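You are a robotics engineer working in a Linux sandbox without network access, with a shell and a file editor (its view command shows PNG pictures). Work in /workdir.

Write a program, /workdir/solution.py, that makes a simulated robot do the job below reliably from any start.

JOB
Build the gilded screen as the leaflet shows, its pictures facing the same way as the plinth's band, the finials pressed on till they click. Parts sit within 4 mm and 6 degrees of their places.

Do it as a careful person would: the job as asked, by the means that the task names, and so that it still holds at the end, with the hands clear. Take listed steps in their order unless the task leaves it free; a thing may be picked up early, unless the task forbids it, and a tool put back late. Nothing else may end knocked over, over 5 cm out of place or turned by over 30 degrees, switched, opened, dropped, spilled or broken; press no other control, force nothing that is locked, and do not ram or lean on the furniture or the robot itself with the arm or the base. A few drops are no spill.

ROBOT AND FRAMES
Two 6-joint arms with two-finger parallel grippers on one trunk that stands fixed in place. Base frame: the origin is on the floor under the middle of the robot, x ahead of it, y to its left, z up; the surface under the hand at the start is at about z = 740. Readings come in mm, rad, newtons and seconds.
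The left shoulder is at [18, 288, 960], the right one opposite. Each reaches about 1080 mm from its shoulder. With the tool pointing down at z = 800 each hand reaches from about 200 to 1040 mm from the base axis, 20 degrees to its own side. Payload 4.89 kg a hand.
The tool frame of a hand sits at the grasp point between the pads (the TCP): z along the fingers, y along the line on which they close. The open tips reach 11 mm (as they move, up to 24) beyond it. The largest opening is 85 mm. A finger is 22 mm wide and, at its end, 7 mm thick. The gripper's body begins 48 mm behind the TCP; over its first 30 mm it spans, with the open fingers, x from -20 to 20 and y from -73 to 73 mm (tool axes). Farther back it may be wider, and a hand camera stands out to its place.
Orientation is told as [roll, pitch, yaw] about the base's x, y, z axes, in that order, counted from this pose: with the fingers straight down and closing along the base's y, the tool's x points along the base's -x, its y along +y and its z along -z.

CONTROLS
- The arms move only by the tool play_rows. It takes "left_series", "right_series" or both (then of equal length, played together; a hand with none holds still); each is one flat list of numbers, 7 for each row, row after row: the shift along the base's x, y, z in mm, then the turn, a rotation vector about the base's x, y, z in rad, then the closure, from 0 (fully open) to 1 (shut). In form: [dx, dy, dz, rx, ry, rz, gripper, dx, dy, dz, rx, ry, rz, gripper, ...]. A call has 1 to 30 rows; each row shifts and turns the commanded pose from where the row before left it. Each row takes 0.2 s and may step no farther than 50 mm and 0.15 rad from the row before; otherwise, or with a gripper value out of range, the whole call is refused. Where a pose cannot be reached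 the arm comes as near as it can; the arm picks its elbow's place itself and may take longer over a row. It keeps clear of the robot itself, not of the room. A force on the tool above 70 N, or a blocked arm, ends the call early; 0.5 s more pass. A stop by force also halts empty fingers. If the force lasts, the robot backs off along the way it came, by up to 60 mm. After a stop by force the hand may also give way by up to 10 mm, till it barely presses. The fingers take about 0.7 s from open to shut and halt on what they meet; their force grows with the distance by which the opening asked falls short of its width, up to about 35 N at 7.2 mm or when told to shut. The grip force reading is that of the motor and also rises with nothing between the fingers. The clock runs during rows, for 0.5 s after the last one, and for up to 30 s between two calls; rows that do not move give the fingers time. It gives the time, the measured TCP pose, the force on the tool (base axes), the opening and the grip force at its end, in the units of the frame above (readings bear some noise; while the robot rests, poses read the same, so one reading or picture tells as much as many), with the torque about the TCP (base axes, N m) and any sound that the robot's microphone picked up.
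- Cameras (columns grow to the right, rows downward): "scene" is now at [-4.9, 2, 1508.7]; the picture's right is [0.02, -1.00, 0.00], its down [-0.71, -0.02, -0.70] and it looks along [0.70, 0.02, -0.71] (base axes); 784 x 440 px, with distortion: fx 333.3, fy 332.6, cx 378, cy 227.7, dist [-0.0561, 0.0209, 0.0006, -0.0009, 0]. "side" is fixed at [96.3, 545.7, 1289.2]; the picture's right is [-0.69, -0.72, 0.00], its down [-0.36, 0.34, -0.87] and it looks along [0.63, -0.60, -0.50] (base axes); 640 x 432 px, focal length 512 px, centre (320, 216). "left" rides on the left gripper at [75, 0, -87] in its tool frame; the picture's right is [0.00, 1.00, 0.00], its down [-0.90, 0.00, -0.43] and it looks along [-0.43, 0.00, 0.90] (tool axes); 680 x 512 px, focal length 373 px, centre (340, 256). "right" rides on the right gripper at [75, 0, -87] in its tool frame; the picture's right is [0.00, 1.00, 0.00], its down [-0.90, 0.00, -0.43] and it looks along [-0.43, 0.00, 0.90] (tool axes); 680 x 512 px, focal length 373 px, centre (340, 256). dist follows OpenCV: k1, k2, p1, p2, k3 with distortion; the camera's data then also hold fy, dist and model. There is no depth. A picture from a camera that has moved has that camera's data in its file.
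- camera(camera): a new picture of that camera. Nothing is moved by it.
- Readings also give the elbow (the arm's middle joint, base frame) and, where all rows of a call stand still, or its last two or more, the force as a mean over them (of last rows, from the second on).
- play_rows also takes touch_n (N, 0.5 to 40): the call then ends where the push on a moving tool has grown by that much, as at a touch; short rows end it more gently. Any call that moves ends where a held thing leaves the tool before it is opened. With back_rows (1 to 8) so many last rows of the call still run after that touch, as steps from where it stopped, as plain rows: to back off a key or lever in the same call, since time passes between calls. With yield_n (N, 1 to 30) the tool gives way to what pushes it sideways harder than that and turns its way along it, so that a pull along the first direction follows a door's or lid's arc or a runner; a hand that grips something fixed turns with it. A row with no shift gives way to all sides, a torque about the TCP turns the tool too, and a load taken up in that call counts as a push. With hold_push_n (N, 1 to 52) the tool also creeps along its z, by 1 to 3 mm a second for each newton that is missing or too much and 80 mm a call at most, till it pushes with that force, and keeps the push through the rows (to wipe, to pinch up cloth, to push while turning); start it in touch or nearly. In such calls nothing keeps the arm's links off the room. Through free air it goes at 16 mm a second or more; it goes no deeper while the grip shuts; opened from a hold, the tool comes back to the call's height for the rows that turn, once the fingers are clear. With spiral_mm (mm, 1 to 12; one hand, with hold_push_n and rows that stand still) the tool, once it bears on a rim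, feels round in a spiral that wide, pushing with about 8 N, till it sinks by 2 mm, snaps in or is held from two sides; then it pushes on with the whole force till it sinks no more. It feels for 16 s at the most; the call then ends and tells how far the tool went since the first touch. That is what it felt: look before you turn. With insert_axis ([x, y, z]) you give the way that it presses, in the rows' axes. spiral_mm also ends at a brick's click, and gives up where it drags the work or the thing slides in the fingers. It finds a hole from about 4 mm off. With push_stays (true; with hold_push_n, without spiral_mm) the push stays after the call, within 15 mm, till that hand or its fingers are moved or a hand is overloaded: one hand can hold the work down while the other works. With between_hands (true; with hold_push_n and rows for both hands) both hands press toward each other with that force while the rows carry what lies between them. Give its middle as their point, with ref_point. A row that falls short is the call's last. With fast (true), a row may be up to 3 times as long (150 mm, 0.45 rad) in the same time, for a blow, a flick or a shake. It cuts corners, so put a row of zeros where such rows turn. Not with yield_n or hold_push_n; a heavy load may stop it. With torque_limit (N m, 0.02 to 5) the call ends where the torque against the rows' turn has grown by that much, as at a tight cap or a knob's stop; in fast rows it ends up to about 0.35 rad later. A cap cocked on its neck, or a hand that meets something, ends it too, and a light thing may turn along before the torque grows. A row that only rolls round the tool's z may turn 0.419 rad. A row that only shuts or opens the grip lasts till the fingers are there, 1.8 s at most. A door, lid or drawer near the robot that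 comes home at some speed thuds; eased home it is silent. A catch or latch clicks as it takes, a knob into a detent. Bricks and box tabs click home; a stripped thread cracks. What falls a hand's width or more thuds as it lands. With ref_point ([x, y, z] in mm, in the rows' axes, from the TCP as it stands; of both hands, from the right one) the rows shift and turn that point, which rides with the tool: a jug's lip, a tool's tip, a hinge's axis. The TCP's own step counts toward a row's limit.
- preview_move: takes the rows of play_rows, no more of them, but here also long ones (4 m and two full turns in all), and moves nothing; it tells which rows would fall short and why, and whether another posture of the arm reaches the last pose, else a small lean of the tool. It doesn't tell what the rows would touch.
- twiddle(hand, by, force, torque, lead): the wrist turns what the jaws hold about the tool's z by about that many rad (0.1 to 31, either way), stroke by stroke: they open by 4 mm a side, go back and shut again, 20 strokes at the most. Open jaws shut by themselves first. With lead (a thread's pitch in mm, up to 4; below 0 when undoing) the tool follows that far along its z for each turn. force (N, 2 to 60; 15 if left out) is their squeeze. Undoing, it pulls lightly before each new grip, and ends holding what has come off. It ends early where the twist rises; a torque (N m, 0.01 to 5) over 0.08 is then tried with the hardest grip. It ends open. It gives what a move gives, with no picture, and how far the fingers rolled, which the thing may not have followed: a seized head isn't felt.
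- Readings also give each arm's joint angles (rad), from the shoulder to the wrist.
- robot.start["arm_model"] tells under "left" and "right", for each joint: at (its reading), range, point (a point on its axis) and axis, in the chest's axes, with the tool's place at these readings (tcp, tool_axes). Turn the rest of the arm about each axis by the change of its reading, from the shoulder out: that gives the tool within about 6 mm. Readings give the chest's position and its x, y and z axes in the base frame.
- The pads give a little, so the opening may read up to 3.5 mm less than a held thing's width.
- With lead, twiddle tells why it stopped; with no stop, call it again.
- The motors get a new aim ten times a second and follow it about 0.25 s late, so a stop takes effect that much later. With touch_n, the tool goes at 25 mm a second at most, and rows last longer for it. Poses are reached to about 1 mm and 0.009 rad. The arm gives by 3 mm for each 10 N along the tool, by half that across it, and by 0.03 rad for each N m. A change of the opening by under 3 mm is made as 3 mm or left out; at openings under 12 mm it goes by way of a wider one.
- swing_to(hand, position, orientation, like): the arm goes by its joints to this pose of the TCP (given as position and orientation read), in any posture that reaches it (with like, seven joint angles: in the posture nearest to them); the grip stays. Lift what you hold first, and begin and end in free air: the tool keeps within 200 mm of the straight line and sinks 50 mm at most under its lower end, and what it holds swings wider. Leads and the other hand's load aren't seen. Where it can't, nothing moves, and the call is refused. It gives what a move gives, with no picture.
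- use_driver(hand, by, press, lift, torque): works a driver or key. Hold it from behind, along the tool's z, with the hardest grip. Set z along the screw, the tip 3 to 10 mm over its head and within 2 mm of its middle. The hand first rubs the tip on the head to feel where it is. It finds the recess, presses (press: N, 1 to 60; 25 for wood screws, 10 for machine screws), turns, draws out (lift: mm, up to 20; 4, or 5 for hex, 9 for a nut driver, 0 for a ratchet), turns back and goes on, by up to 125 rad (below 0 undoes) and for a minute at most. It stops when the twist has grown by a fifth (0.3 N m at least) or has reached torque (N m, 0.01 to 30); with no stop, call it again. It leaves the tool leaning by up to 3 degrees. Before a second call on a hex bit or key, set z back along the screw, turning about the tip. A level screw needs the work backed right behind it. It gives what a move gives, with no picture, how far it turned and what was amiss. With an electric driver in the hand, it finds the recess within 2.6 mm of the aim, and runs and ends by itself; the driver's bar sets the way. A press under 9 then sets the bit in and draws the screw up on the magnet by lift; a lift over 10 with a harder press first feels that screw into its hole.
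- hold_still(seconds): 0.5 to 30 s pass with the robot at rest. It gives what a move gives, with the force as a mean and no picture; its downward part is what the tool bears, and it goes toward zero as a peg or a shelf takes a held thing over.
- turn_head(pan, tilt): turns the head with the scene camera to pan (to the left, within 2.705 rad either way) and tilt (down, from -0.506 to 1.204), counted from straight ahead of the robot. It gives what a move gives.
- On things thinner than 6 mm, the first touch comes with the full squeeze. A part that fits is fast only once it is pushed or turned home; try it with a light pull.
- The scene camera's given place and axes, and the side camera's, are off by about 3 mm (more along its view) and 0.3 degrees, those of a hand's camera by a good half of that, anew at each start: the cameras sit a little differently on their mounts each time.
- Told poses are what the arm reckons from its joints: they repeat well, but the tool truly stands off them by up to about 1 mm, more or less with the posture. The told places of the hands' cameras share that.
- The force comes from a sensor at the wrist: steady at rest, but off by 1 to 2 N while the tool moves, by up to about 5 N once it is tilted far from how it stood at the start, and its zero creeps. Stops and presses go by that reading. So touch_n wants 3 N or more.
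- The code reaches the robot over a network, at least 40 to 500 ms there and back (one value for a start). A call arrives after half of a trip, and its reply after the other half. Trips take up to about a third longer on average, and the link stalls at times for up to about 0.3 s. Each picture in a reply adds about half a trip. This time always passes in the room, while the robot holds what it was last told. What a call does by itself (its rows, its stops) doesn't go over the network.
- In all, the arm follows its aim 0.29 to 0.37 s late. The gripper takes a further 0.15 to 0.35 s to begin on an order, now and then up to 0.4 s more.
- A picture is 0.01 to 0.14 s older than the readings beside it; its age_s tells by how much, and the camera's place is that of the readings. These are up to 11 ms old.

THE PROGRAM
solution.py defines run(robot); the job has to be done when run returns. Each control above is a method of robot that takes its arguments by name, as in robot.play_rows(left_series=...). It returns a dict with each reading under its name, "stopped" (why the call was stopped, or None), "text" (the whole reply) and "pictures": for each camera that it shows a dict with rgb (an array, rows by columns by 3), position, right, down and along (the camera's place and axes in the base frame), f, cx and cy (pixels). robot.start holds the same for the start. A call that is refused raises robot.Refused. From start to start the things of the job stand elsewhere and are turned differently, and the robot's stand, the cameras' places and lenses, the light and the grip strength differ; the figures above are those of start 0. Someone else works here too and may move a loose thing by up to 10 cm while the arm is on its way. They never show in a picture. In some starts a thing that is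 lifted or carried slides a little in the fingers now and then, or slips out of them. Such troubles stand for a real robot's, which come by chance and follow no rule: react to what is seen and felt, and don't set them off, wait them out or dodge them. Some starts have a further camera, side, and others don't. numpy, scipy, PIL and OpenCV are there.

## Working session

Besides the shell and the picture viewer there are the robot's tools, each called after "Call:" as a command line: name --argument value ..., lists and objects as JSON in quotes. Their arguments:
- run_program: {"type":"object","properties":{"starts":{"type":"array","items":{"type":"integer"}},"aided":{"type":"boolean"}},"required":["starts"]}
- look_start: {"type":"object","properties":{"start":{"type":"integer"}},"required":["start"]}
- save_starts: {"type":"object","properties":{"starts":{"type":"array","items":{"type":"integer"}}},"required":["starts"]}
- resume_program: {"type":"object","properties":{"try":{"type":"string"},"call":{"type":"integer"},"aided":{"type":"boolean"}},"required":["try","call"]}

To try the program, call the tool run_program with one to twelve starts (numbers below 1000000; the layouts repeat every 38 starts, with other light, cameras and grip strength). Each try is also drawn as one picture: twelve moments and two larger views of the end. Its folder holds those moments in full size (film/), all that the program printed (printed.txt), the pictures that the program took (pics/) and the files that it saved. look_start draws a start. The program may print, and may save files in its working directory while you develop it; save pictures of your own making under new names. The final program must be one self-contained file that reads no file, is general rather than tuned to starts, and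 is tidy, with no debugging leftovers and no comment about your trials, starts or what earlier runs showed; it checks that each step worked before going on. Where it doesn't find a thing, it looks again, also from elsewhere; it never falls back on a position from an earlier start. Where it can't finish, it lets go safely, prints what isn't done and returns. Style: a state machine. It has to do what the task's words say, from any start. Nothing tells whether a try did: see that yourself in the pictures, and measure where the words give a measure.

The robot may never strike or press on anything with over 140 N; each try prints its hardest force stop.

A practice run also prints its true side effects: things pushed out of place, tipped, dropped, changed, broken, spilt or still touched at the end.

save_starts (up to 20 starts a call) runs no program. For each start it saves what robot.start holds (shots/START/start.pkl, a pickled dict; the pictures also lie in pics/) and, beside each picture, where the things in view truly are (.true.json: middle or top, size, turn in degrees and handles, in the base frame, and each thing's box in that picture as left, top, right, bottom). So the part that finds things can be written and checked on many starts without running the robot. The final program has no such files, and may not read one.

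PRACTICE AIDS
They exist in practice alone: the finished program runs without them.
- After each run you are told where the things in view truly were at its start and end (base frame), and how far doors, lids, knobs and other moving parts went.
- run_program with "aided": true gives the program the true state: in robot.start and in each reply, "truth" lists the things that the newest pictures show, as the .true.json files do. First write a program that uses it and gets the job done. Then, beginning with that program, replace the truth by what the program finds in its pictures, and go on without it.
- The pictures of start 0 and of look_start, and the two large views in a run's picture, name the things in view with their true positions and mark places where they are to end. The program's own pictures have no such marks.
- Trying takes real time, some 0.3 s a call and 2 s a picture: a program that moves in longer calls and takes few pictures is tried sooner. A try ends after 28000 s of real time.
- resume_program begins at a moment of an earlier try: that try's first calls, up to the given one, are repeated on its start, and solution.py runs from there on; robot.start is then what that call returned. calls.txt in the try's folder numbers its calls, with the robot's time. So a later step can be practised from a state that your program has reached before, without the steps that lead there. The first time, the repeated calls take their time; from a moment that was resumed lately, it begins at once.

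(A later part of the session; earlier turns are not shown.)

```bash
cd /workdir && cat src/f_hand.py
```

```text
# ------------------------------------------------------------------ moving a hand

# The clearance kept by each box of a hand: palm, fingers, wrist with camera, arm.
MARGINS = np.array([4] + [0.8, 2, 3, 3] * 2 + [4] * 3 + [15] * 5)
# How far a hand stands back before it takes a part, how far once it is clear, and how much it opens to let go.
STANDOFF, CLEAR, RELEASE = 35.0, 70.0, 9.0
# How far from the tool's axis a camera has its target, clear of the fingers.
AIM = 0.25
SIGHTS = np.array([heading(turn) * np.cos(dip) - Z * np.sin(dip)
                   for dip in (0.3, 0.55, 0.75, 0.98, 1.2, 1.45) for turn in np.arange(24) * np.pi / 12])
# How near the two grippers may come to each other.
HAND_GAP = 5.0
# The motors' aim moves in whole mm and in turns of this size.
TURN_STEP = np.radians(0.5)


class Trouble(Exception):
    """A step did not go as planned; the job looks again and makes a new plan."""


def back(tool, distance):
    return tool @ pose(-distance * Z)


def raised(frame, height):
    return shifted(frame, height * Z)


def apart(first, second):
    """How far two poses are from each other, with a turn counted as a way."""
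    return norm(first[:3, 3] - second[:3, 3]) + 100 * norm(turn_between(first, second))


def on_grid(start, goal):
    """The pose nearest to a goal that whole steps of the motors' aim lead to."""
    turn = np.round(turn_between(start, goal) / TURN_STEP) * TURN_STEP
    return pose(start[:3, 3] + np.round(goal[:3, 3] - start[:3, 3]), pose(turn=turn)[:3, :3] @ start[:3, :3])


class Link:
    """Calls the robot's controls and keeps its newest readings."""

    def __init__(self, robot):
        self.robot = robot
        self.readings = dict(robot.start)
        self.heard = []

    def call(self, control, **arguments):
        try:
            reply = getattr(self.robot, control)(**arguments)
        except self.robot.Refused as refusal:
            raise Trouble(f'{control} was refused: {refusal}') from refusal
        self.readings.update(reply)
        self.heard.append(str(reply.get('heard')))
        return reply

    def clicked(self):
        return any('snap' in sound or 'click' in sound for sound in self.heard)


class Hand:
    """One arm with its gripper, its camera and the part that it holds."""

    def __init__(self, side, link):
        self.side, self.link = side, link
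        start = link.readings
        self.arm = Arm(np.add(start['arm_model'][side]['point'][0], start['chest position']))
        self.home = facing((470, np.sign(self.arm.base[1]) * 470, 1080), -Z, Y)
        self.asked = WIDEST
        self.correction, self.neutral = np.eye(4), NEUTRAL
        self.part, self.grip = None, None
        self.other = None

    def reading(self, name):
        return np.array(self.link.readings[f'{self.side}_{name}'], float)

    @property
    def tool(self):
        turn = Rotation.from_euler('xyz', self.reading('orientation')).as_matrix()
        return pose(self.reading('position'), turn * (-1, 1, -1))

    @property
    def opening(self):
        return float(np.clip(self.reading('width'), 0, WIDEST))

    def boxes(self, tool, opening):
        return gripper_boxes(tool, opening) + self.arm.boxes(tool)

    def load(self, tool):
        return placed(tool @ self.grip, self.part.kind.shape.hull) if self.part else []

    def body(self):
        """Boxes round the arm and its load as they stand."""
        return self.boxes(self.tool, self.opening) + self.load(self.tool)

    def room(self, tool, opening, obstacles):
        """About how many mm the hand has to spare at a pose; below 0 where it can't stand."""
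        spare = self.arm.spare(tool)
        if spare < 0:
            return spare
        return min(spare / 2, (gaps(self.boxes(tool, opening), obstacles) - MARGINS).min())

    def least_room(self, tools, opening, obstacles):
        least = np.inf
        for tool in tools:
            least = min(least, self.room(tool, opening, obstacles))
            if least < 0:
                break
        return least

    def calibrate(self):
        """Finds how the camera sits off its told place, from the open finger pads in its picture."""
        view, pads, tool = View(self.picture()), pad_marks(self.opening), self.tool
        right, down, along = view.told[:3, :3].T
        found = scan(pads, [tool], lattice((right, 6, 0.5), (down, 6, 0.5), (along, 9, 1)), [view], 0.27)[0][1]
        rough = pose(view.told[:3, :3].T @ (tool[:3, 3] - found[:3, 3]))
        change, _ = adjust([(view, pads, (), lambda x: inverse(view.told @ rough @ nudge(x)) @ tool)],
                           [3, 3, 3, 0.002, 0.002, 0.002], (3, 3, 2, 2, 1.5, 1.5))
        self.correction = rough @ nudge(change)

    def picture(self):
        return self.link.call('camera', camera=self.side)['pictures'][self.side]

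    def look(self):
        blockers = self.other.boxes(self.other.tool, self.other.opening)
        return View(self.picture(), self.correction, placed(self.tool, finger_boxes(self.opening)),
                    blockers, self.neutral)

    def play(self, poses, **options):
        """Moves through poses, one to a row, and comes to rest; returns the last reply."""
        poses = [self.tool] + poses + (poses[-1:] or [self.tool])
        rows = [[*(b[:3, 3] - a[:3, 3]), *turn_between(a, b), 1 - self.asked / WIDEST]
                for a, b in zip(poses, poses[1:])]
        for batch in np.array_split(rows, 1 + (len(rows) - 1) // 30):
            reply = self.link.call('play_rows', **{f'{self.side}_series': batch.ravel().tolist()}, **options)
            if self.part and self.opening < 4:
                name, self.part = self.part.kind.name, None
                raise Trouble(f'the {name} slipped out of the {self.side} hand')
            if reply['stopped']:
                break
        return reply

    def move(self, *goals, step=40.0):
        """Goes straight from goal to goal through free air."""
        for goal in goals:
            reply = self.play(self.arm.path(self.tool, on_grid(self.tool, goal), step))
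            if reply['stopped'] or apart(self.tool, goal) > 15:
                raise Trouble(f'the {self.side} hand fell short of its goal: {reply["stopped"]}')

    def aim(self, goal, point):
        """Brings a point in the tool's frame to where a goal has it, leaning a little if that helps."""
        def miss(tool):
            return norm((apply(tool, point) - apply(goal, point))[:2]) + 12 * norm(turn_between(tool, goal))

        for _ in range(3):
            leans = lattice((X, 2 * TURN_STEP, TURN_STEP), (Y, 2 * TURN_STEP, TURN_STEP))
            turned = [pose((0, 0, 0), lean) @ on_grid(self.tool, goal) for lean in leans]
            options = [on_grid(self.tool, shifted(tool, apply(goal, point) - apply(tool, point))) for tool in turned]
            best = min(options, key=miss)
            if miss(self.tool) < miss(best) + 0.1 and abs(self.tool[2, 3] - best[2, 3]) < 1.5:
                break
            self.move(best, step=8)

    def feel(self, goal, force, step=4.0):
        """Goes toward a pose till the push has grown by force; returns how many mm are left."""
        self.play(self.arm.path(self.tool, on_grid(self.tool, goal), step, 0.04), touch_n=force)
        return norm(self.tool[:3, 3] - goal[:3, 3])

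    def open_to(self, opening):
        self.asked = float(np.clip(opening, 0, WIDEST))
        self.play([self.tool])

    def seize(self, part, grasp):
        """Moves in on a part by touch and shuts the fingers on it."""
        tool = part.pose @ grasp.tool
        self.move(back(tool, STANDOFF), step=8)
        if self.feel(tool, 5, step=3) > 2.5:
            raise Trouble(f'the fingers met something beside the {part.kind.name}')
        self.open_to(0)
        if abs(self.opening - grasp.width) > 3.5:
            raise Trouble(f'the fingers closed to {self.opening:.0f} mm instead of {grasp.width:.0f} mm')
        self.part, self.grip = part, inverse(grasp.tool)

    def regrip(self, held):
        """Notes the pose at which the held part is seen; how a finial is rolled doesn't matter."""
        if self.part.kind is FINIAL:
            held = facing(held[:3, 3], held[:3, 2], (self.tool @ self.grip)[:3, 1])
        self.grip = inverse(self.tool) @ held
        return held

    def let_go(self, width=None):
        """Opens a little wider than the part is, and draws back along the fingers."""
        self.part = None
        self.open_to((width or self.opening) + RELEASE)
        self.move(back(self.tool, CLEAR), step=15)

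    def route(self, goal, obstacles):
        """The shortest chain of goals that leads to a pose without touching anything, or None."""
        start, opening, known = self.tool, self.opening, {}

        def room(tool):
            load = self.load(tool)
            return min(self.room(tool, opening, obstacles), gaps(load, obstacles).min() if load else np.inf)

        ends = [(tool, min(room(tool), 2) - 1) for tool in (start, goal)]

        def is_free(first, second, widening):
            key = first.tobytes(), second.tobytes(), widening
            if key not in known:
                known[key] = all(room(tool) >= min([10] + [least + widening * apart(tool, end) for end, least in ends])
                                 for tool in self.arm.path(first, second, 15, 0.07))
            return known[key]

        def escapes(tool):
            return [[]] + [[way(tool, far)] for far in (40, 90, 150, 220) for way in (raised, back)]

        halfway = self.arm.path(start, goal, 20)
        halfway = halfway[len(halfway) // 2]
        middles = [[], [self.home]] + [[pose((x, halfway[1, 3], z), halfway[:3, :3])]
                                       for x, z in ((480, 1000), (480, 1120), (620, 1080))]
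        chains = [[start] + out + middle + into + [goal]
                  for out, middle, into in itertools.product(escapes(start), middles, escapes(goal))]
        chains.sort(key=lambda chain: sum(30 + apart(a, b) for a, b in zip(chain, chain[1:])))
        for widening, chain in itertools.product((0.1, 0.02, 0), chains):
            if all(is_free(a, b, widening) for a, b in zip(chain, chain[1:])):
                return chain[1:]
        return None

    def travel(self, goal, obstacles):
        """Goes to a pose round the obstacles; the other arm makes way where it has to."""
        for hand_in_way in (True, False):
            others = obstacles + self.other.body()
            chain = self.room(goal, self.opening, self.other.body()) > 0 and self.route(goal, others)
            if chain:
                return self.move(*chain)
            if hand_in_way and not self.other.part:
                self.other.move(*self.other.route(self.other.home, obstacles + self.body()) or [])
        raise Trouble(f'no free way for the {self.side} hand')

    def viewpoint(self, target, distance, obstacles, cost, like):
        """The free pose that shows a target best, as (cost, pose), turned much like a given one.

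        cost(eye) rates a place of the camera.
        """
        eyes = target - distance * SIGHTS
        prices, best = [cost(eye) for eye in eyes], (np.inf, None)
        for index in np.argsort(prices):
            if prices[index] >= best[0]:
                break
            level = facing(eyes[index], SIGHTS[index], np.cross(Z, SIGHTS[index]))
            for roll in np.arange(8) * np.pi / 4:
                tool = level @ spin(Z, roll) @ spin(Y, AIM) @ pose(-CAMERA)
                total = prices[index] + 0.1 * abs(self.arm.twist(tool) - self.arm.twist(like))
                if total < best[0] and self.room(tool, WIDEST, obstacles) > 12:
                    best = (total, tool)
        return best
```

```bash
cd /workdir && cat src/g_scene.py
```

```text
# ------------------------------------------------------------------ finding things

def about(frame, point, turn):
    """The pose turned about one of its own points by a rotation vector in the base's axes."""
    pivot = pose(apply(frame, point))
    return pivot @ pose(turn=turn) @ inverse(pivot) @ frame


def find_plinth(view):
    """Where a picture from afar most likely shows the plinth, and how well it matches there."""
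    cells = np.array([650, 0, 740 - TABLE_TOP]) + lattice((X, 350, 5), (Y, 500, 5))
    cells = cells[view.sees(cells)]
    view.neutral = (0.08, 0.08, np.median(view.tint[..., 2]) + 0.2)
    share = np.mean([view.shows('dark', cells + shift) for shift in lattice((X, 25, 25), (Y, 25, 25))], 0)
    guesses = []
    for tile in tiles(cells[share > 0.4], 120):
        frames = [pose(tile.mean(0), yaw * Z) for yaw in np.arange(-1.56, 1.57, 0.06)]
        guesses.append(scan(PLINTH, frames, tile - tile.mean(0), [view], 3)[0][1])
    fits = [refine(PLINTH, guess, [view], [8, 8, 1, 1e-3, 1e-3, 0.05]) for guess in guesses]
    return max(fits, key=lambda fit: fit[1], default=(None, 0))


def tiles(points, size):
    """The points, sorted into squares."""
    _, labels = np.unique(np.floor(points[:, :2] / size), axis=0, return_inverse=True)
    return [points[labels.ravel() == label] for label in range(labels.max(initial=-1) + 1)]


def best_views(views, shape, frame, solids, most):
    """The views that show the most of a shape."""
    points = apply(frame, np.vstack([corners(shape.hull), shape.hull[0][0][:3, 3]]))
    middle = points.mean(0)
    worth = [view.sees(points, solids).mean() ** 2 / norm(middle - view.eye) for view in views]
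    return [views[i] for i in np.argsort(worth)[::-1][:most] if worth[i] > 0.2 * max(worth)]


def paint_share(kind, frame, views, solids):
    """The share of a part's faces that the views show in the right paint."""
    right = seen = 0
    for view, (paint, points, normal) in itertools.product(views, kind.paints):
        points = apply(frame, points)
        keep = view.sees(points, solids)
        if normal is not None:
            keep &= unit(view.eye - points) @ (frame[:3, :3] @ normal) > 0.2
        if keep.any():
            right, seen = right + view.shows(paint, points[keep]).sum(), seen + keep.sum()
    return right / seen if seen else np.nan


def close_in(kind, shape, frame, views, solids, sigma, axes, steps):
    """Scans for a part round a pose with ever finer steps, up to twice sigma along and about the axes."""
    extent = 2 * np.array(sigma, float)
    levers, axes = kind.levers(frame, axes), axes[:3, :3].T
    for step in steps:
        shifts = lattice(*((axis, most, step) for axis, most in zip(axes, extent)))
        turns = [0 * X] + [side * size * axis for axis, lever, most in zip(axes, levers, extent[3:])
                           for size in np.arange(1, most * lever / step + 0.3) * step / lever for side in (-1, 1)]
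        frames = [about(frame, kind.centre, turn) for turn in turns]
        found = scan(shape, frames, shifts, views, 0.6 * step, solids, pull=0.003)
        frame = max(found, key=lambda entry: entry[0] - 0.05 * norm(turn_between(frame, entry[1])))[1]
        extent = np.minimum(extent, np.r_[[1.2 * step] * 3, 2.2 * step / levers])
    return frame


def polish(kind, shape, frame, views, solids, sigma, axes=UPRIGHT):
    """The best fit of a part within about twice sigma of a pose, and the share of its edges that match."""
    centre = apply(frame, kind.centre)
    step = 2.2 * np.mean([norm(view.eye - centre) / view.focal[0] for view in views])
    starts = [frame] + [close_in(kind, shape, frame, views, solids, sigma, axes, steps)
                        for steps in ((step, step), (2 * step, 1.5 * step, step))]
    fits = [refine(shape, start, views, sigma, solids, axes, kind.centre) for start in starts]
    return max(fits, key=lambda fit: fit[1] - 0.4 * norm(turn_between(frame, fit[0])[:2]))


def best_polish(kind, frame, views, solids, sigmas, axes):
    """Fits a part within narrower and wider bounds; a fit farther off has to match better."""
    fits = [polish(kind, kind.shape, frame, views, solids, sigma, axes) for sigma in sigmas]
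    return max(fits, key=lambda fit: fit[1] - min(0.01 * kind.moved(frame, fit[0]), 0.08))


class Body:
    """A shape at a pose in a joint fit; sigma bounds how it may move about its pivot."""

    def __init__(self, shape, frame, blockers, sigma, pivot=None):
        self.shape, self.frame, self.blockers, self.sigma = shape, frame, blockers, sigma
        self.pivot = frame if pivot is None else pivot

    def moved(self, change):
        return self.pivot @ nudge(change) @ inverse(self.pivot) @ self.frame


def lock_on(view, bodies):
    """Shifts a camera across its view till the bodies' outlines lie on the picture's edges."""
    right, down = view.camera[:3, :2].T
    for extent, step in ((9, 1.5), (2, 0.4)):
        shifts, total = lattice((right, extent, step), (down, extent, step)), 0
        for body in bodies:
            points, normals = view.outline(body.shape, body.frame, body.blockers)
            total = total + view.score(apply(body.frame, points), normals, shifts, 0.8 * step)
        view.camera = shifted(view.camera, -shifts[np.argmax(total)])


def fit_together(views, bodies):
    """Fits cameras and bodies to each other; returns the bodies' poses and how well each matches."""
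    count = len(bodies)
    terms = [(view, body.shape, in_sight(view.eye, body.frame[:3, 3], body.shape.reach, body.blockers),
              lambda change, b=b, v=v: inverse(views[v].camera @ nudge(change[6 * (count + v):][:6]))
              @ bodies[b].moved(change[6 * b:][:6]))
             for b, body in enumerate(bodies) for v, view in enumerate(views)]
    sigma = [body.sigma for body in bodies] + [[2, 2, 2, 0.004, 0.004, 0.005]] * len(views)
    change, matches = adjust(terms, np.ravel(sigma), (3, 3, 2, 2, 1.5, 1.5))
    change, matches = change.reshape(-1, 6), matches.reshape(count, -1, 2).sum(1)
    for view, step in zip(views, change[count:]):
        view.camera = view.camera @ nudge(step)
    return [body.moved(step) for body, step in zip(bodies, change)], matches[:, 0] / (matches[:, 1] + 5)


class Part:
    """A loose part: where it was last seen, in what holder, how well it matched, and the grasps tried."""

    def __init__(self, kind, frame, holder=(), quality=0.0):
        self.kind, self.pose, self.holder, self.quality = kind, frame, list(holder), quality
        self.failed = []

    @property
    def hull(self):
        return placed(self.pose, self.kind.shape.hull)

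    @property
    def centre(self):
        return apply(self.pose, self.kind.centre)


class Scene:
    """The jig with its slots, holders and leaflet, and the loose parts that are not in a hand."""

    def __init__(self, jig):
        self.jig = jig
        self.steps = leaflet_steps()
        self.holders = []
        self.leaflet = placed(jig, [box((0, 110), (-330, 330), (0, 320), pose((135, 0, TABLE_TOP), 0.4 * Y))])
        self.parts = []

    def built(self, *kinds):
        """The filled slots, of these kinds or of all."""
        return [slot for step in self.steps for slot in step if slot.filled and (slot.kind in kinds or not kinds)]

    def next_slots(self):
        """The empty slots of the first step that is not complete."""
        empty = ([slot for slot in step if not slot.filled] for step in self.steps)
        return next(filter(None, empty), [])

    def solids(self, *without, holders=True):
        """Boxes round all that stands on the board or the table, except for some parts or slots."""
        return (placed(self.jig, PLINTH.cores) + (self.holders if holders else [])
                + [solid for part in self.parts if part not in without for solid in part.hull]
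                + [solid for slot in self.built() if slot not in without
                   for solid in placed(self.jig @ slot.seat, slot.kind.shape.hull)])

    def obstacles(self, *without):
        return self.solids(*without) + placed(self.jig, [BOARD, TABLE] + CLUTTER) + self.leaflet

    def ground(self, middle=(-40, 40, 0), reach=(260, 520)):
        """Points on which a part may rest: on the table, the board or the plinth."""
        flat = np.array(middle) * (1, 1, 0) + lattice((X, reach[0], 3), (Y, reach[1], 3))
        layers, free = [], np.ones(len(flat), bool)
        for height, support in ((0, PLINTH.hull[0]), (BOARD_TOP, BOARD), (TABLE_TOP, TABLE)):
            beyond = (np.abs(flat - support[0][:3, 3]) - support[1])[:, :2].max(1)
            layers.append(flat[free & (beyond < 3)] + height * Z)
            free &= beyond > -3
        points = apply(self.jig, np.vstack(layers))
        return points[distance_to(points + 20 * Z, self.leaflet) > -3]

    def settled(self, part):
        """The part's pose, cleared of the few mm by which it seems to float above or sink into its support."""
        points = apply(inverse(self.jig) @ part.pose, part.kind.shape.points)
        floor = np.full(len(points), TABLE_TOP)
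        for height, (middle, half) in ((BOARD_TOP, BOARD), (0, PLINTH.hull[0])):
            floor[(np.abs(points - middle[:3, 3]) < half - 2)[:, :2].all(1)] = height
        heights = [height for height in points[:, 2] - floor if abs(height) < 4]
        return part.pose if part.holder else raised(part.pose, -min(heights, default=0))

    def free_spots(self):
        """Places on the board in front of the plinth, the freest first."""
        points = apply(self.jig, spots((-110, 0, BOARD_TOP), (X, 20, 20), (Y, 320, 40)))
        freedom = np.minimum(distance_to(points, self.solids()), 70) - 0.02 * np.abs(points[:, 1])
        return points[np.argsort(-freedom)]

    def find_jig(self, views):
        frames = [self.jig @ spin(Z, yaw) for yaw in np.arange(-4, 5) * 0.02]
        solids = self.solids()[len(PLINTH.cores):]
        frame = scan(PLINTH, frames, lattice((X, 24, 2), (Y, 24, 2)), views, 1.6, solids)[0][1]
        frame, quality = refine(PLINTH, frame, views, [3, 3, 3, 1e-4, 1e-4, 0.02], solids)
        if quality < 0.3:
            raise Trouble('the plinth is not where it seemed to be')
        self.jig = frame

    def board_tint(self, views, default):
        """The colour in which these views show the bare board."""
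        board = apply(self.jig, spots((-110, 0, BOARD_TOP), (X, 40, 10), (Y, 380, 10)))
        tints = [tint for view in views for tint in sample(view.tint, view.project(board))[view.sees(board)]]
        return np.median(tints, 0) if len(tints) > 50 else default

    def find_leaflet(self, views):
        frames = [self.jig @ pose((170, 0, TABLE_TOP + 7), yaw * Z) @ spin(Y, lean)
                  for yaw in np.arange(-5, 6) * 0.04 for lean in (0.42, 0.5, 0.58)]
        shifts = lattice((self.jig[:3, 0], 50, 5), (self.jig[:3, 1], 140, 4))
        frame = scan(LEAFLET, frames, shifts, views, 5, self.solids())[0][1]
        frame, quality = refine(LEAFLET, frame, views, [10, 10, 5, 0.01, 0.1, 0.05], reaches=(8, 6, 4, 3, 2))
        if quality > 0.35:
            self.leaflet = placed(frame, LEAFLET.hull)

    def guesses(self, kind, rest, views, ground):
        """Rough poses, as (score, pose), wherever the views show the telling paint."""
        solids, least = self.solids(holders=not rest.holder) + self.leaflet, min(2, len(views))
        points = ground + rest.key_height * Z
        votes = np.array([view.shows(rest.paint, points) & view.sees(points) for view in views])
        points, votes = points[votes.sum(0) >= least], votes[:, votes.sum(0) >= least]
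        seen = np.array([view.sees(points, solids) for view in views])
        votes = (votes & seen).sum(0)
        points = points[(votes >= least) & (votes >= 0.35 * seen.sum(0))]
        shape = kind.shape.within(rest.holder)
        reach = np.hypot(*apply(rest.frame, corners(shape.hull))[:, :2].T).max()
        yaws = np.linspace(-np.pi, np.pi, int(reach * 0.8) + 1, endpoint=False)
        found = []
        for tile in tiles(points, 45):
            if len(tile) > 2:
                middle = tile.mean(0)
                frames = [pose(middle, yaw * Z) @ rest.frame for yaw in yaws]
                near = best_views(views, shape, frames[0], solids, 3)
                found += scan(shape, frames, tile - middle, near, 2.5, solids, 100)[:2]
        return sorted(found, key=lambda guess: -guess[0])

    def missing(self, kind):
        return kind.count - len(self.built(kind)) - sum(part.kind is kind for part in self.parts)

    def search(self, kind, rests, views, ground):
        """Adds the missing parts of a kind, as far as the views show them resting in one of these ways."""
        wanted, fits = self.missing(kind), []
        for rest in rests:
            shape, solids, tried = kind.shape.within(rest.holder), self.solids(holders=not rest.holder), []
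            for score, frame in self.guesses(kind, rest, views, ground):
                if score < 0.45 or len(tried) > 3 + 3 * wanted:
                    break
                guess, near = Part(kind, frame), best_views(views, shape, frame, solids, 4)
                if (sum(norm(guess.centre - other) < 12 for other in tried) < 2
                        and gaps(guess.hull[:1], solids).min() > -8
                        and not paint_share(kind, frame, near, solids) < 0.5):
                    tried.append(guess.centre)
                    frame, quality = polish(kind, shape, frame, near, solids, kind.sigma(frame, 2.5, 2))
                    if quality > 0.42 and not paint_share(kind, frame, near, solids) < 0.6:
                        fits.append(Part(kind, frame, rest.holder, quality))
        for part in sorted(fits, key=lambda part: -part.quality):
            if self.missing(kind) and gaps(part.hull[:1], self.solids(holders=not part.holder)).min() > -3.5:
                self.parts.append(part)
                for holder in placed(part.pose, part.holder):
                    self.holders = [old for old in self.holders if gaps([old], [holder])[0] > -8] + [holder]

    def take_stock(self, views, ground):
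        """Forgets parts that have gone; looks for the missing ones as they usually rest, then as fallen."""
        for part in list(self.parts):
            near = best_views(views, part.kind.shape, part.pose, self.solids(part), 3)
            if (len(near) > 1 and np.linalg.norm(ground - part.centre, axis=1).min() < part.kind.radius + 30
                    and not self.follow(part, near, 1.5, 1)):
                self.parts.remove(part)
        for fallen, kind in itertools.product((False, True), KINDS):
            if self.missing(kind):
                self.search(kind, [rest for rest in kind.rests if rest.fallen == fallen], views, ground)

    def follow(self, part, views, level, upright):
        """Fits a loose part anew where it should be; tells whether each view shows it there."""
        kind, shape = part.kind, part.kind.shape.within(part.holder)
        solids = [solid for solid in self.solids(part) if distance_to(part.centre[None], [solid])[0] > 0]
        frame, _ = polish(kind, shape, part.pose, views, solids, kind.sigma(part.pose, level, upright))
        part.quality = min(refine(shape, frame, [view], [0.3] * 3 + [1e-3] * 3, solids, reaches=(2, 1.5))[1]
                           for view in views)
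        if part.quality < 0.4 or paint_share(kind, frame, views, solids) < 0.5:
            return False
        part.pose = frame
        return True

    def measure(self, views, slot, frame, sigmas, axes=UPRIGHT):
        """Fits the cameras, the screen's frame and one part near its slot together.

        All is then taken to be where the first view shows it. Returns the part's pose, the
        pose that its anchors leave for it, and the share of its edges that match.
        """
        kind, told = slot.kind, views[0].camera
        others = [other for other in self.built(POST, BEAM) if other is not slot]
        hull, solids = placed(frame, kind.shape.hull), self.solids(slot)
        bodies = [Body(PLINTH, self.jig, solids[len(PLINTH.cores):] + hull, [1e-4] * 6)]
        bodies += [Body(other.kind.shape, self.jig @ other.seat, self.solids(slot, other) + hull,
                        [0.5, 0.5, 0.2, 0.003, 0.003, 2 / other.kind.shape.hull[0][1][1] ** 2]) for other in others]
        for view in views:
            lock_on(view, bodies)
        fit_together(views, bodies)
        frame = views[0].camera @ inverse(told) @ frame
        frame, _ = best_polish(kind, frame, views, solids, sigmas, axes)
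        bodies.append(Body(kind.shape, frame, solids, sigmas[0], pose(apply(frame, kind.centre), axes[:3, :3])))
        frames, quality = fit_together(views, bodies)
        joint = apply(self.jig, slot.joint)
        offsets = [apply(frames[1 + others.index(other)] @ inverse(self.jig @ other.seat), joint) - joint
                   for other in slot.anchors]
        seat = shifted(self.jig @ slot.seat, np.mean(offsets or [0 * X], 0) * (1, 1, 0))
        drift = told @ inverse(views[0].camera)
        level = pose(apply(drift, joint), turn_between(UPRIGHT, drift) * Z) @ pose(-joint)
        self.jig = raised(level @ self.jig, -level[2, 3])
        for view in views:
            view.camera = level @ view.camera
        return level @ frames[-1], level @ seat, quality[-1]
```

```bash
cd /workdir && cat src/h_plan.py
```

```text
# ------------------------------------------------------------------ choosing grasps

HOVER = 12.0
COST_LIMIT = 12.0


def tight(room):
    """The cost of having only so many mm to spare."""
    return 2 / (1 + room) if room >= 0 else np.inf


def lean_costs(tools):
    """The cost of leaning the tool; one that points upward is ruled out."""
    down = -tools[..., 2, 2]
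    return np.where(down > -0.1, 0.6 * np.arccos(np.clip(down, -1, 1)) ** 2, np.inf)


def unlike(options, most):
    """The cheapest of some (cost, leg, ...), no two of them with much the same grasp."""
    kept = []
    for option in sorted((option for option in options if option[0] < np.inf), key=lambda option: option[0]):
        hand, tool = option[1].hand, option[1].grasp.tool
        rivals = [leg.grasp.tool for _, leg, *_ in kept if leg.hand is hand]
        if len(rivals) < most and all(apart(tool, rival) > 30 or norm((tool - rival)[:3, 3]) > 12 for rival in rivals):
            kept.append(option)
    return kept


class Leg:
    """One hand's share in moving a part: its grasp, and how far it opens to take the part.

    A hand that gets the part from the other one meets it at the part's pose meeting.
    """

    def __init__(self, hand, grasp, opening=None, meeting=None):
        self.hand, self.grasp, self.opening, self.meeting = hand, grasp, opening, meeting


class Plan:
    """How a part gets into a slot.

    legs:  the hands that hold it in turn
    twin:  the turn with which the part goes into its seat; None if it is only laid down elsewhere
    sink:  how far above the seat it is let go
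    """

    def __init__(self, cost, part, slot, legs, twin, sink):
        self.cost, self.part, self.slot, self.legs = cost, part, slot, legs
        self.twin, self.sink = twin, sink


class Planner:
    """Weighs the ways to bring one part into one slot."""

    def __init__(self, hands, scene, part, slot):
        self.hands, self.scene, self.part, self.slot = hands, scene, part, slot
        self.kind, self.obstacles = part.kind, scene.obstacles(part)
        self.rest, self.seat = scene.settled(part), scene.jig @ slot.seat
        self.tools = np.array([grasp.tool for grasp in self.kind.grasps])
        self.costs = np.array([grasp.cost for grasp in self.kind.grasps])

    def pick_costs(self):
        """For each grasp: the cost of its lean at the part, and of being like one that has failed."""
        costs = lean_costs(self.rest @ self.tools)
        for failed in self.part.failed:
            costs += 1.5 * (np.linalg.norm((self.tools - failed) * (40, 40, 40, 1), axis=(1, 2)) < 12)
        return costs

    def seat_costs(self, tools):
        """The cost of each tool's lean at the seat, and of a camera that sees the joint from too high."""
        tools = self.seat @ tools
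        sight = tools[..., :3, :3] @ CAMERA + tools[..., :3, 3] - apply(self.scene.jig, self.slot.joint)
        return lean_costs(tools) + 0.8 * np.maximum(unit(sight)[..., 2] - 0.5, 0)

    def take(self, hand, grasp):
        """The cost of picking the part up with a grasp, and the leg that does it."""
        tool, around = self.rest @ grasp.tool, self.obstacles + placed(self.rest, self.kind.shape.hull)
        room = hand.room(tool, grasp.width, self.obstacles)
        if room >= 0 and hand.room(raised(tool, 40), grasp.width, self.obstacles) >= 0:
            for extra, cost in ((22, 0), (14, 0.4), (9, 1.0)):
                opening = min(grasp.width + extra, WIDEST)
                way = hand.least_room([back(tool, far) for far in (0, 12, STANDOFF, CLEAR)], opening, around)
                if way >= 0:
                    return cost + tight(room) + tight(way), Leg(hand, grasp, opening)
        return np.inf, None

    def put(self, hand, grasp, twin):
        """The cost of setting the part in with a grasp, and how far it then has to sink by itself."""
        tool, top = self.seat @ twin @ grasp.tool, self.kind.stroke + HOVER
        opening = min(grasp.width + RELEASE, WIDEST)
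        if hand.room(raised(tool, top), grasp.width, self.obstacles) < 0:
            return np.inf, None
        for sink in range(0, self.kind.sinks + 1, 2):
            low = raised(tool, sink)
            if hand.room(low, opening, self.obstacles) >= (1 if sink else 0):
                down = [raised(tool, height) for height in np.linspace(sink, top, 5)]
                away = [back(low, far) for far in (0, 15, STANDOFF, CLEAR)]
                seated = self.obstacles + placed(self.seat, self.kind.shape.hull)
                room = min(hand.least_room(down, grasp.width, self.obstacles), hand.least_room(away, opening, seated))
                return 0.06 * sink + 2 * tight(room), sink
        return np.inf, None

    def direct(self, limit):
        """The best plan under a cost limit by which one hand takes the part and sets it in, or None."""
        twins, best = self.kind.twins, None
        costs = (self.costs + self.pick_costs())[:, None] + self.seat_costs(np.array(twins) @ self.tools[:, None])
        for index in np.argsort(costs.min(1)):
            if costs[index].min() + 0.6 >= limit:
                break
            for hand in self.hands:
                taking, leg = self.take(hand, self.kind.grasps[index])
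                for turn in np.argsort(costs[index]):
                    cost = costs[index, turn] + taking
                    if cost + 0.6 >= limit:
                        break
                    putting, sink = self.put(hand, leg.grasp, twins[turn])
                    if cost + putting < limit:
                        limit = cost + putting
                        best = Plan(limit, self.part, self.slot, [leg], twins[turn], sink)
        return best

    def from_hand(self, hand):
        """The best plan for the part as a hand now holds it, or None."""
        leg, plans = Leg(hand, Grasp(inverse(hand.grip), hand.opening, 0)), []
        for twin in self.kind.twins:
            cost, sink = self.put(hand, leg.grasp, twin)
            cost += self.seat_costs(twin @ leg.grasp.tool)
            if cost < np.inf:
                plans.append(Plan(cost, self.part, self.slot, [leg], twin, sink))
        return min(plans, key=lambda plan: plan.cost) if plans else self.relay([(0, [leg])])

    def starts(self):
        """Some good ways to pick the part up, as (cost, legs), the best first."""
        options = [(cost + taking, leg)
                   for grasp, cost in zip(self.kind.grasps, self.costs + self.pick_costs()) if cost < 9
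                   for hand in self.hands for taking, leg in [self.take(hand, grasp)]]
        return [(cost, [leg]) for cost, leg in unlike(options, 12)]

    def aside(self):
        """A plan that only takes the part out of a tight spot, or None."""
        return next((Plan(cost, self.part, self.slot, legs, None, 0) for cost, legs in self.starts), None)

    def relay(self, starts):
        """The best plan that goes on from one of some (cost, legs) with one or two hand-overs, or None."""
        if not starts or self.kind is FINIAL:
            return None
        options = [(cost + putting, Leg(hand, grasp), sink)
                   for grasp, cost in zip(self.kind.grasps, self.costs + self.seat_costs(self.tools)) if cost < 4
                   for hand in self.hands for putting, sink in [self.put(hand, grasp, UPRIGHT)]]
        ends = [(cost, leg.hand, Grasp(inverse(twin) @ leg.grasp.tool, leg.grasp.width, 0), twin, sink)
                for cost, leg, sink in unlike(options, 20) for twin in self.kind.twins]
        return self.last_pass(starts, ends) or self.last_pass(self.middle_pass(starts), ends)

    def middle_pass(self, starts):
        """Some good ways to go on from the best starts with a hand-over, as (cost, legs)."""
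        grasps = [grasp for grasp in self.kind.grasps if grasp.cost < 2.3]
        options = [(cost + grasp.cost + passing, leg, legs)
                   for cost, legs in starts[:3] for grasp in grasps[::1 + len(grasps) // 400]
                   for passing, leg in [self.pass_on(legs[-1], grasp)]]
        return [(cost, legs + [leg]) for cost, leg, legs in unlike(options, 20)]

    def last_pass(self, starts, ends):
        """The best plan that joins a start to a grasp that can set the part in, or None."""
        pairs = [(first + last, legs, grasp, twin, sink) for first, legs in starts
                 for last, hand, grasp, twin, sink in ends if hand is not legs[-1].hand]
        best = None
        for cost, legs, grasp, twin, sink in sorted(pairs, key=lambda pair: pair[0]):
            if best and cost + 1 >= best.cost:
                break
            passing, leg = self.pass_on(legs[-1], grasp)
            if cost + passing < (best.cost if best else np.inf):
                best = Plan(cost + passing, self.part, self.slot, legs + [leg], twin, sink)
        return best

    def pass_on(self, giver, grasp):
        """The cost of passing the part to a grasp of the other hand, and the leg of that hand."""
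        taker, room = Leg(giver.hand.other, grasp, min(grasp.width + 18, WIDEST)), np.inf
        for mover, opening, holder in ((taker, taker.opening, giver), (giver, giver.grasp.width + RELEASE, taker)):
            holding = gripper_boxes(holder.grasp.tool, holder.grasp.width)
            for far in (0, 15, STANDOFF, CLEAR):
                moving = gripper_boxes(back(mover.grasp.tool, far), opening)
                room = min(room, gaps(moving, holding).min() - HAND_GAP)
                if room < 0 or gaps(moving, self.kind.shape.hull).min() < 2:
                    return np.inf, None
        for meeting in self.meetings(giver, taker):
            if all(self.meeting_room(meeting, *legs) >= 0 for legs in ((taker, giver), (giver, taker))):
                taker.meeting = meeting
                return 1 + 3 * tight(room), taker
        return np.inf, None

    def meetings(self, *legs):
        """Poses of the part over the board at which each hand comes from its own side, the best first."""
        left, right = (apply(leg.grasp.tool, (20, 0, -200)) for leg in sorted(legs, key=lambda leg: leg.hand.side))
        frame = facing(self.kind.centre, unit(left - right), self.kind.centre - (left + right) / 2)
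        x, _, z = self.scene.jig[:3, 3]
        for height, dip, yaw, roll in itertools.product((130, 210, 290), (0.4, 0, 0.9, 1.4), (0, 0.4, -0.4),
                                                        (0, 0.4, -0.4)):
            place = (np.clip(x - 110, 520, 620), 0, z + height)
            turn = spin(Z, yaw) @ spin(Y, -dip) @ spin(X, roll) @ facing(0 * X, Y, -Z)
            yield pose(place) @ turn @ inverse(frame)

    def meeting_room(self, meeting, mover, holder):
        """How many mm one hand has to spare where it meets the other, and on its way there."""
        tools = [back(meeting @ mover.grasp.tool, far) for far in (0, CLEAR)]
        other = holder.hand.boxes(meeting @ holder.grasp.tool, holder.grasp.width)
        room = mover.hand.least_room(tools, WIDEST, self.obstacles) - 12
        if room < 0:
            return room
        arms = [solid for tool in tools for solid in mover.hand.arm.boxes(tool)]
        return min(room, gaps(arms, other).min() - 20, gaps(placed(meeting, self.kind.shape.hull), self.obstacles).min() - 20)


def best_plan(planners):
    """The plan for the first slot that has one, given each slot's planners; else one that moves a part aside."""
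    for rivals in planners:
        plan = None
        for planner in rivals:
            plan = planner.direct(plan.cost if plan else COST_LIMIT) or plan
        for planner in rivals:
            plan = plan or planner.relay(planner.starts)
        if plan:
            return plan
    return next(filter(None, (planner.aside() for rivals in planners for planner in rivals)), None)


def resting_pose(hand, scene):
    """A pose of the tool at which its part lies on a free spot, steadily if that can be."""
    kind, obstacles = hand.part.kind, scene.obstacles()
    steady = [rest.frame @ twin @ inverse(hand.grip) for rest in kind.rests if not rest.holder for twin in kind.twins]
    turns = sorted(steady, key=lambda tool: tool[2, 2])[:2] + [facing(0 * X, -Z, Y), facing(0 * X, unit(X - Z), Y)]
    for turn, spot, yaw in itertools.product(turns, scene.free_spots()[:20], (0, 1, -1, 2, -2, 3, -3, 4)):
        tool = pose(spot, yaw * np.pi / 4 * Z) @ pose(turn=turn[:3, :3])
        tips = corners(placed(tool, finger_boxes(hand.opening)))
        tool = raised(tool, spot[2] - np.vstack([apply(tool @ hand.grip, kind.shape.points), tips])[:, 2].min())
        above = raised(tool, 20)
        if min(hand.least_room([above, back(above, CLEAR)], WIDEST, obstacles), gaps(hand.load(above), obstacles).min()) > 12:
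            return tool
    raise Trouble('there is no free spot')


def pressing_pose(hands, point, depth, obstacles):
    """The hand and pose with which one shut finger's end best presses a point down by depth."""
    options = []
    for hand, lean, yaw in itertools.product(hands, (0, 0.15, 0.3), np.arange(4) * QUARTER):
        along = np.sin(lean) * unit((point - hand.arm.base) * (1, 1, 0)) - np.cos(lean) * Z
        tool = facing(point, along, heading(yaw)) @ pose((0, -3.75, -finger_tip(0)))
        room = hand.least_room([raised(tool, STANDOFF), tool, raised(tool, -depth)], 0, obstacles)
        options.append((min(room, 10) - 10 * lean - abs(hand.arm.twist(tool)), hand, tool, room))
    _, hand, tool, room = max(options, key=lambda option: option[0])
    if room < -2:
        raise Trouble('no hand can come down on the part')
    return hand, tool
```

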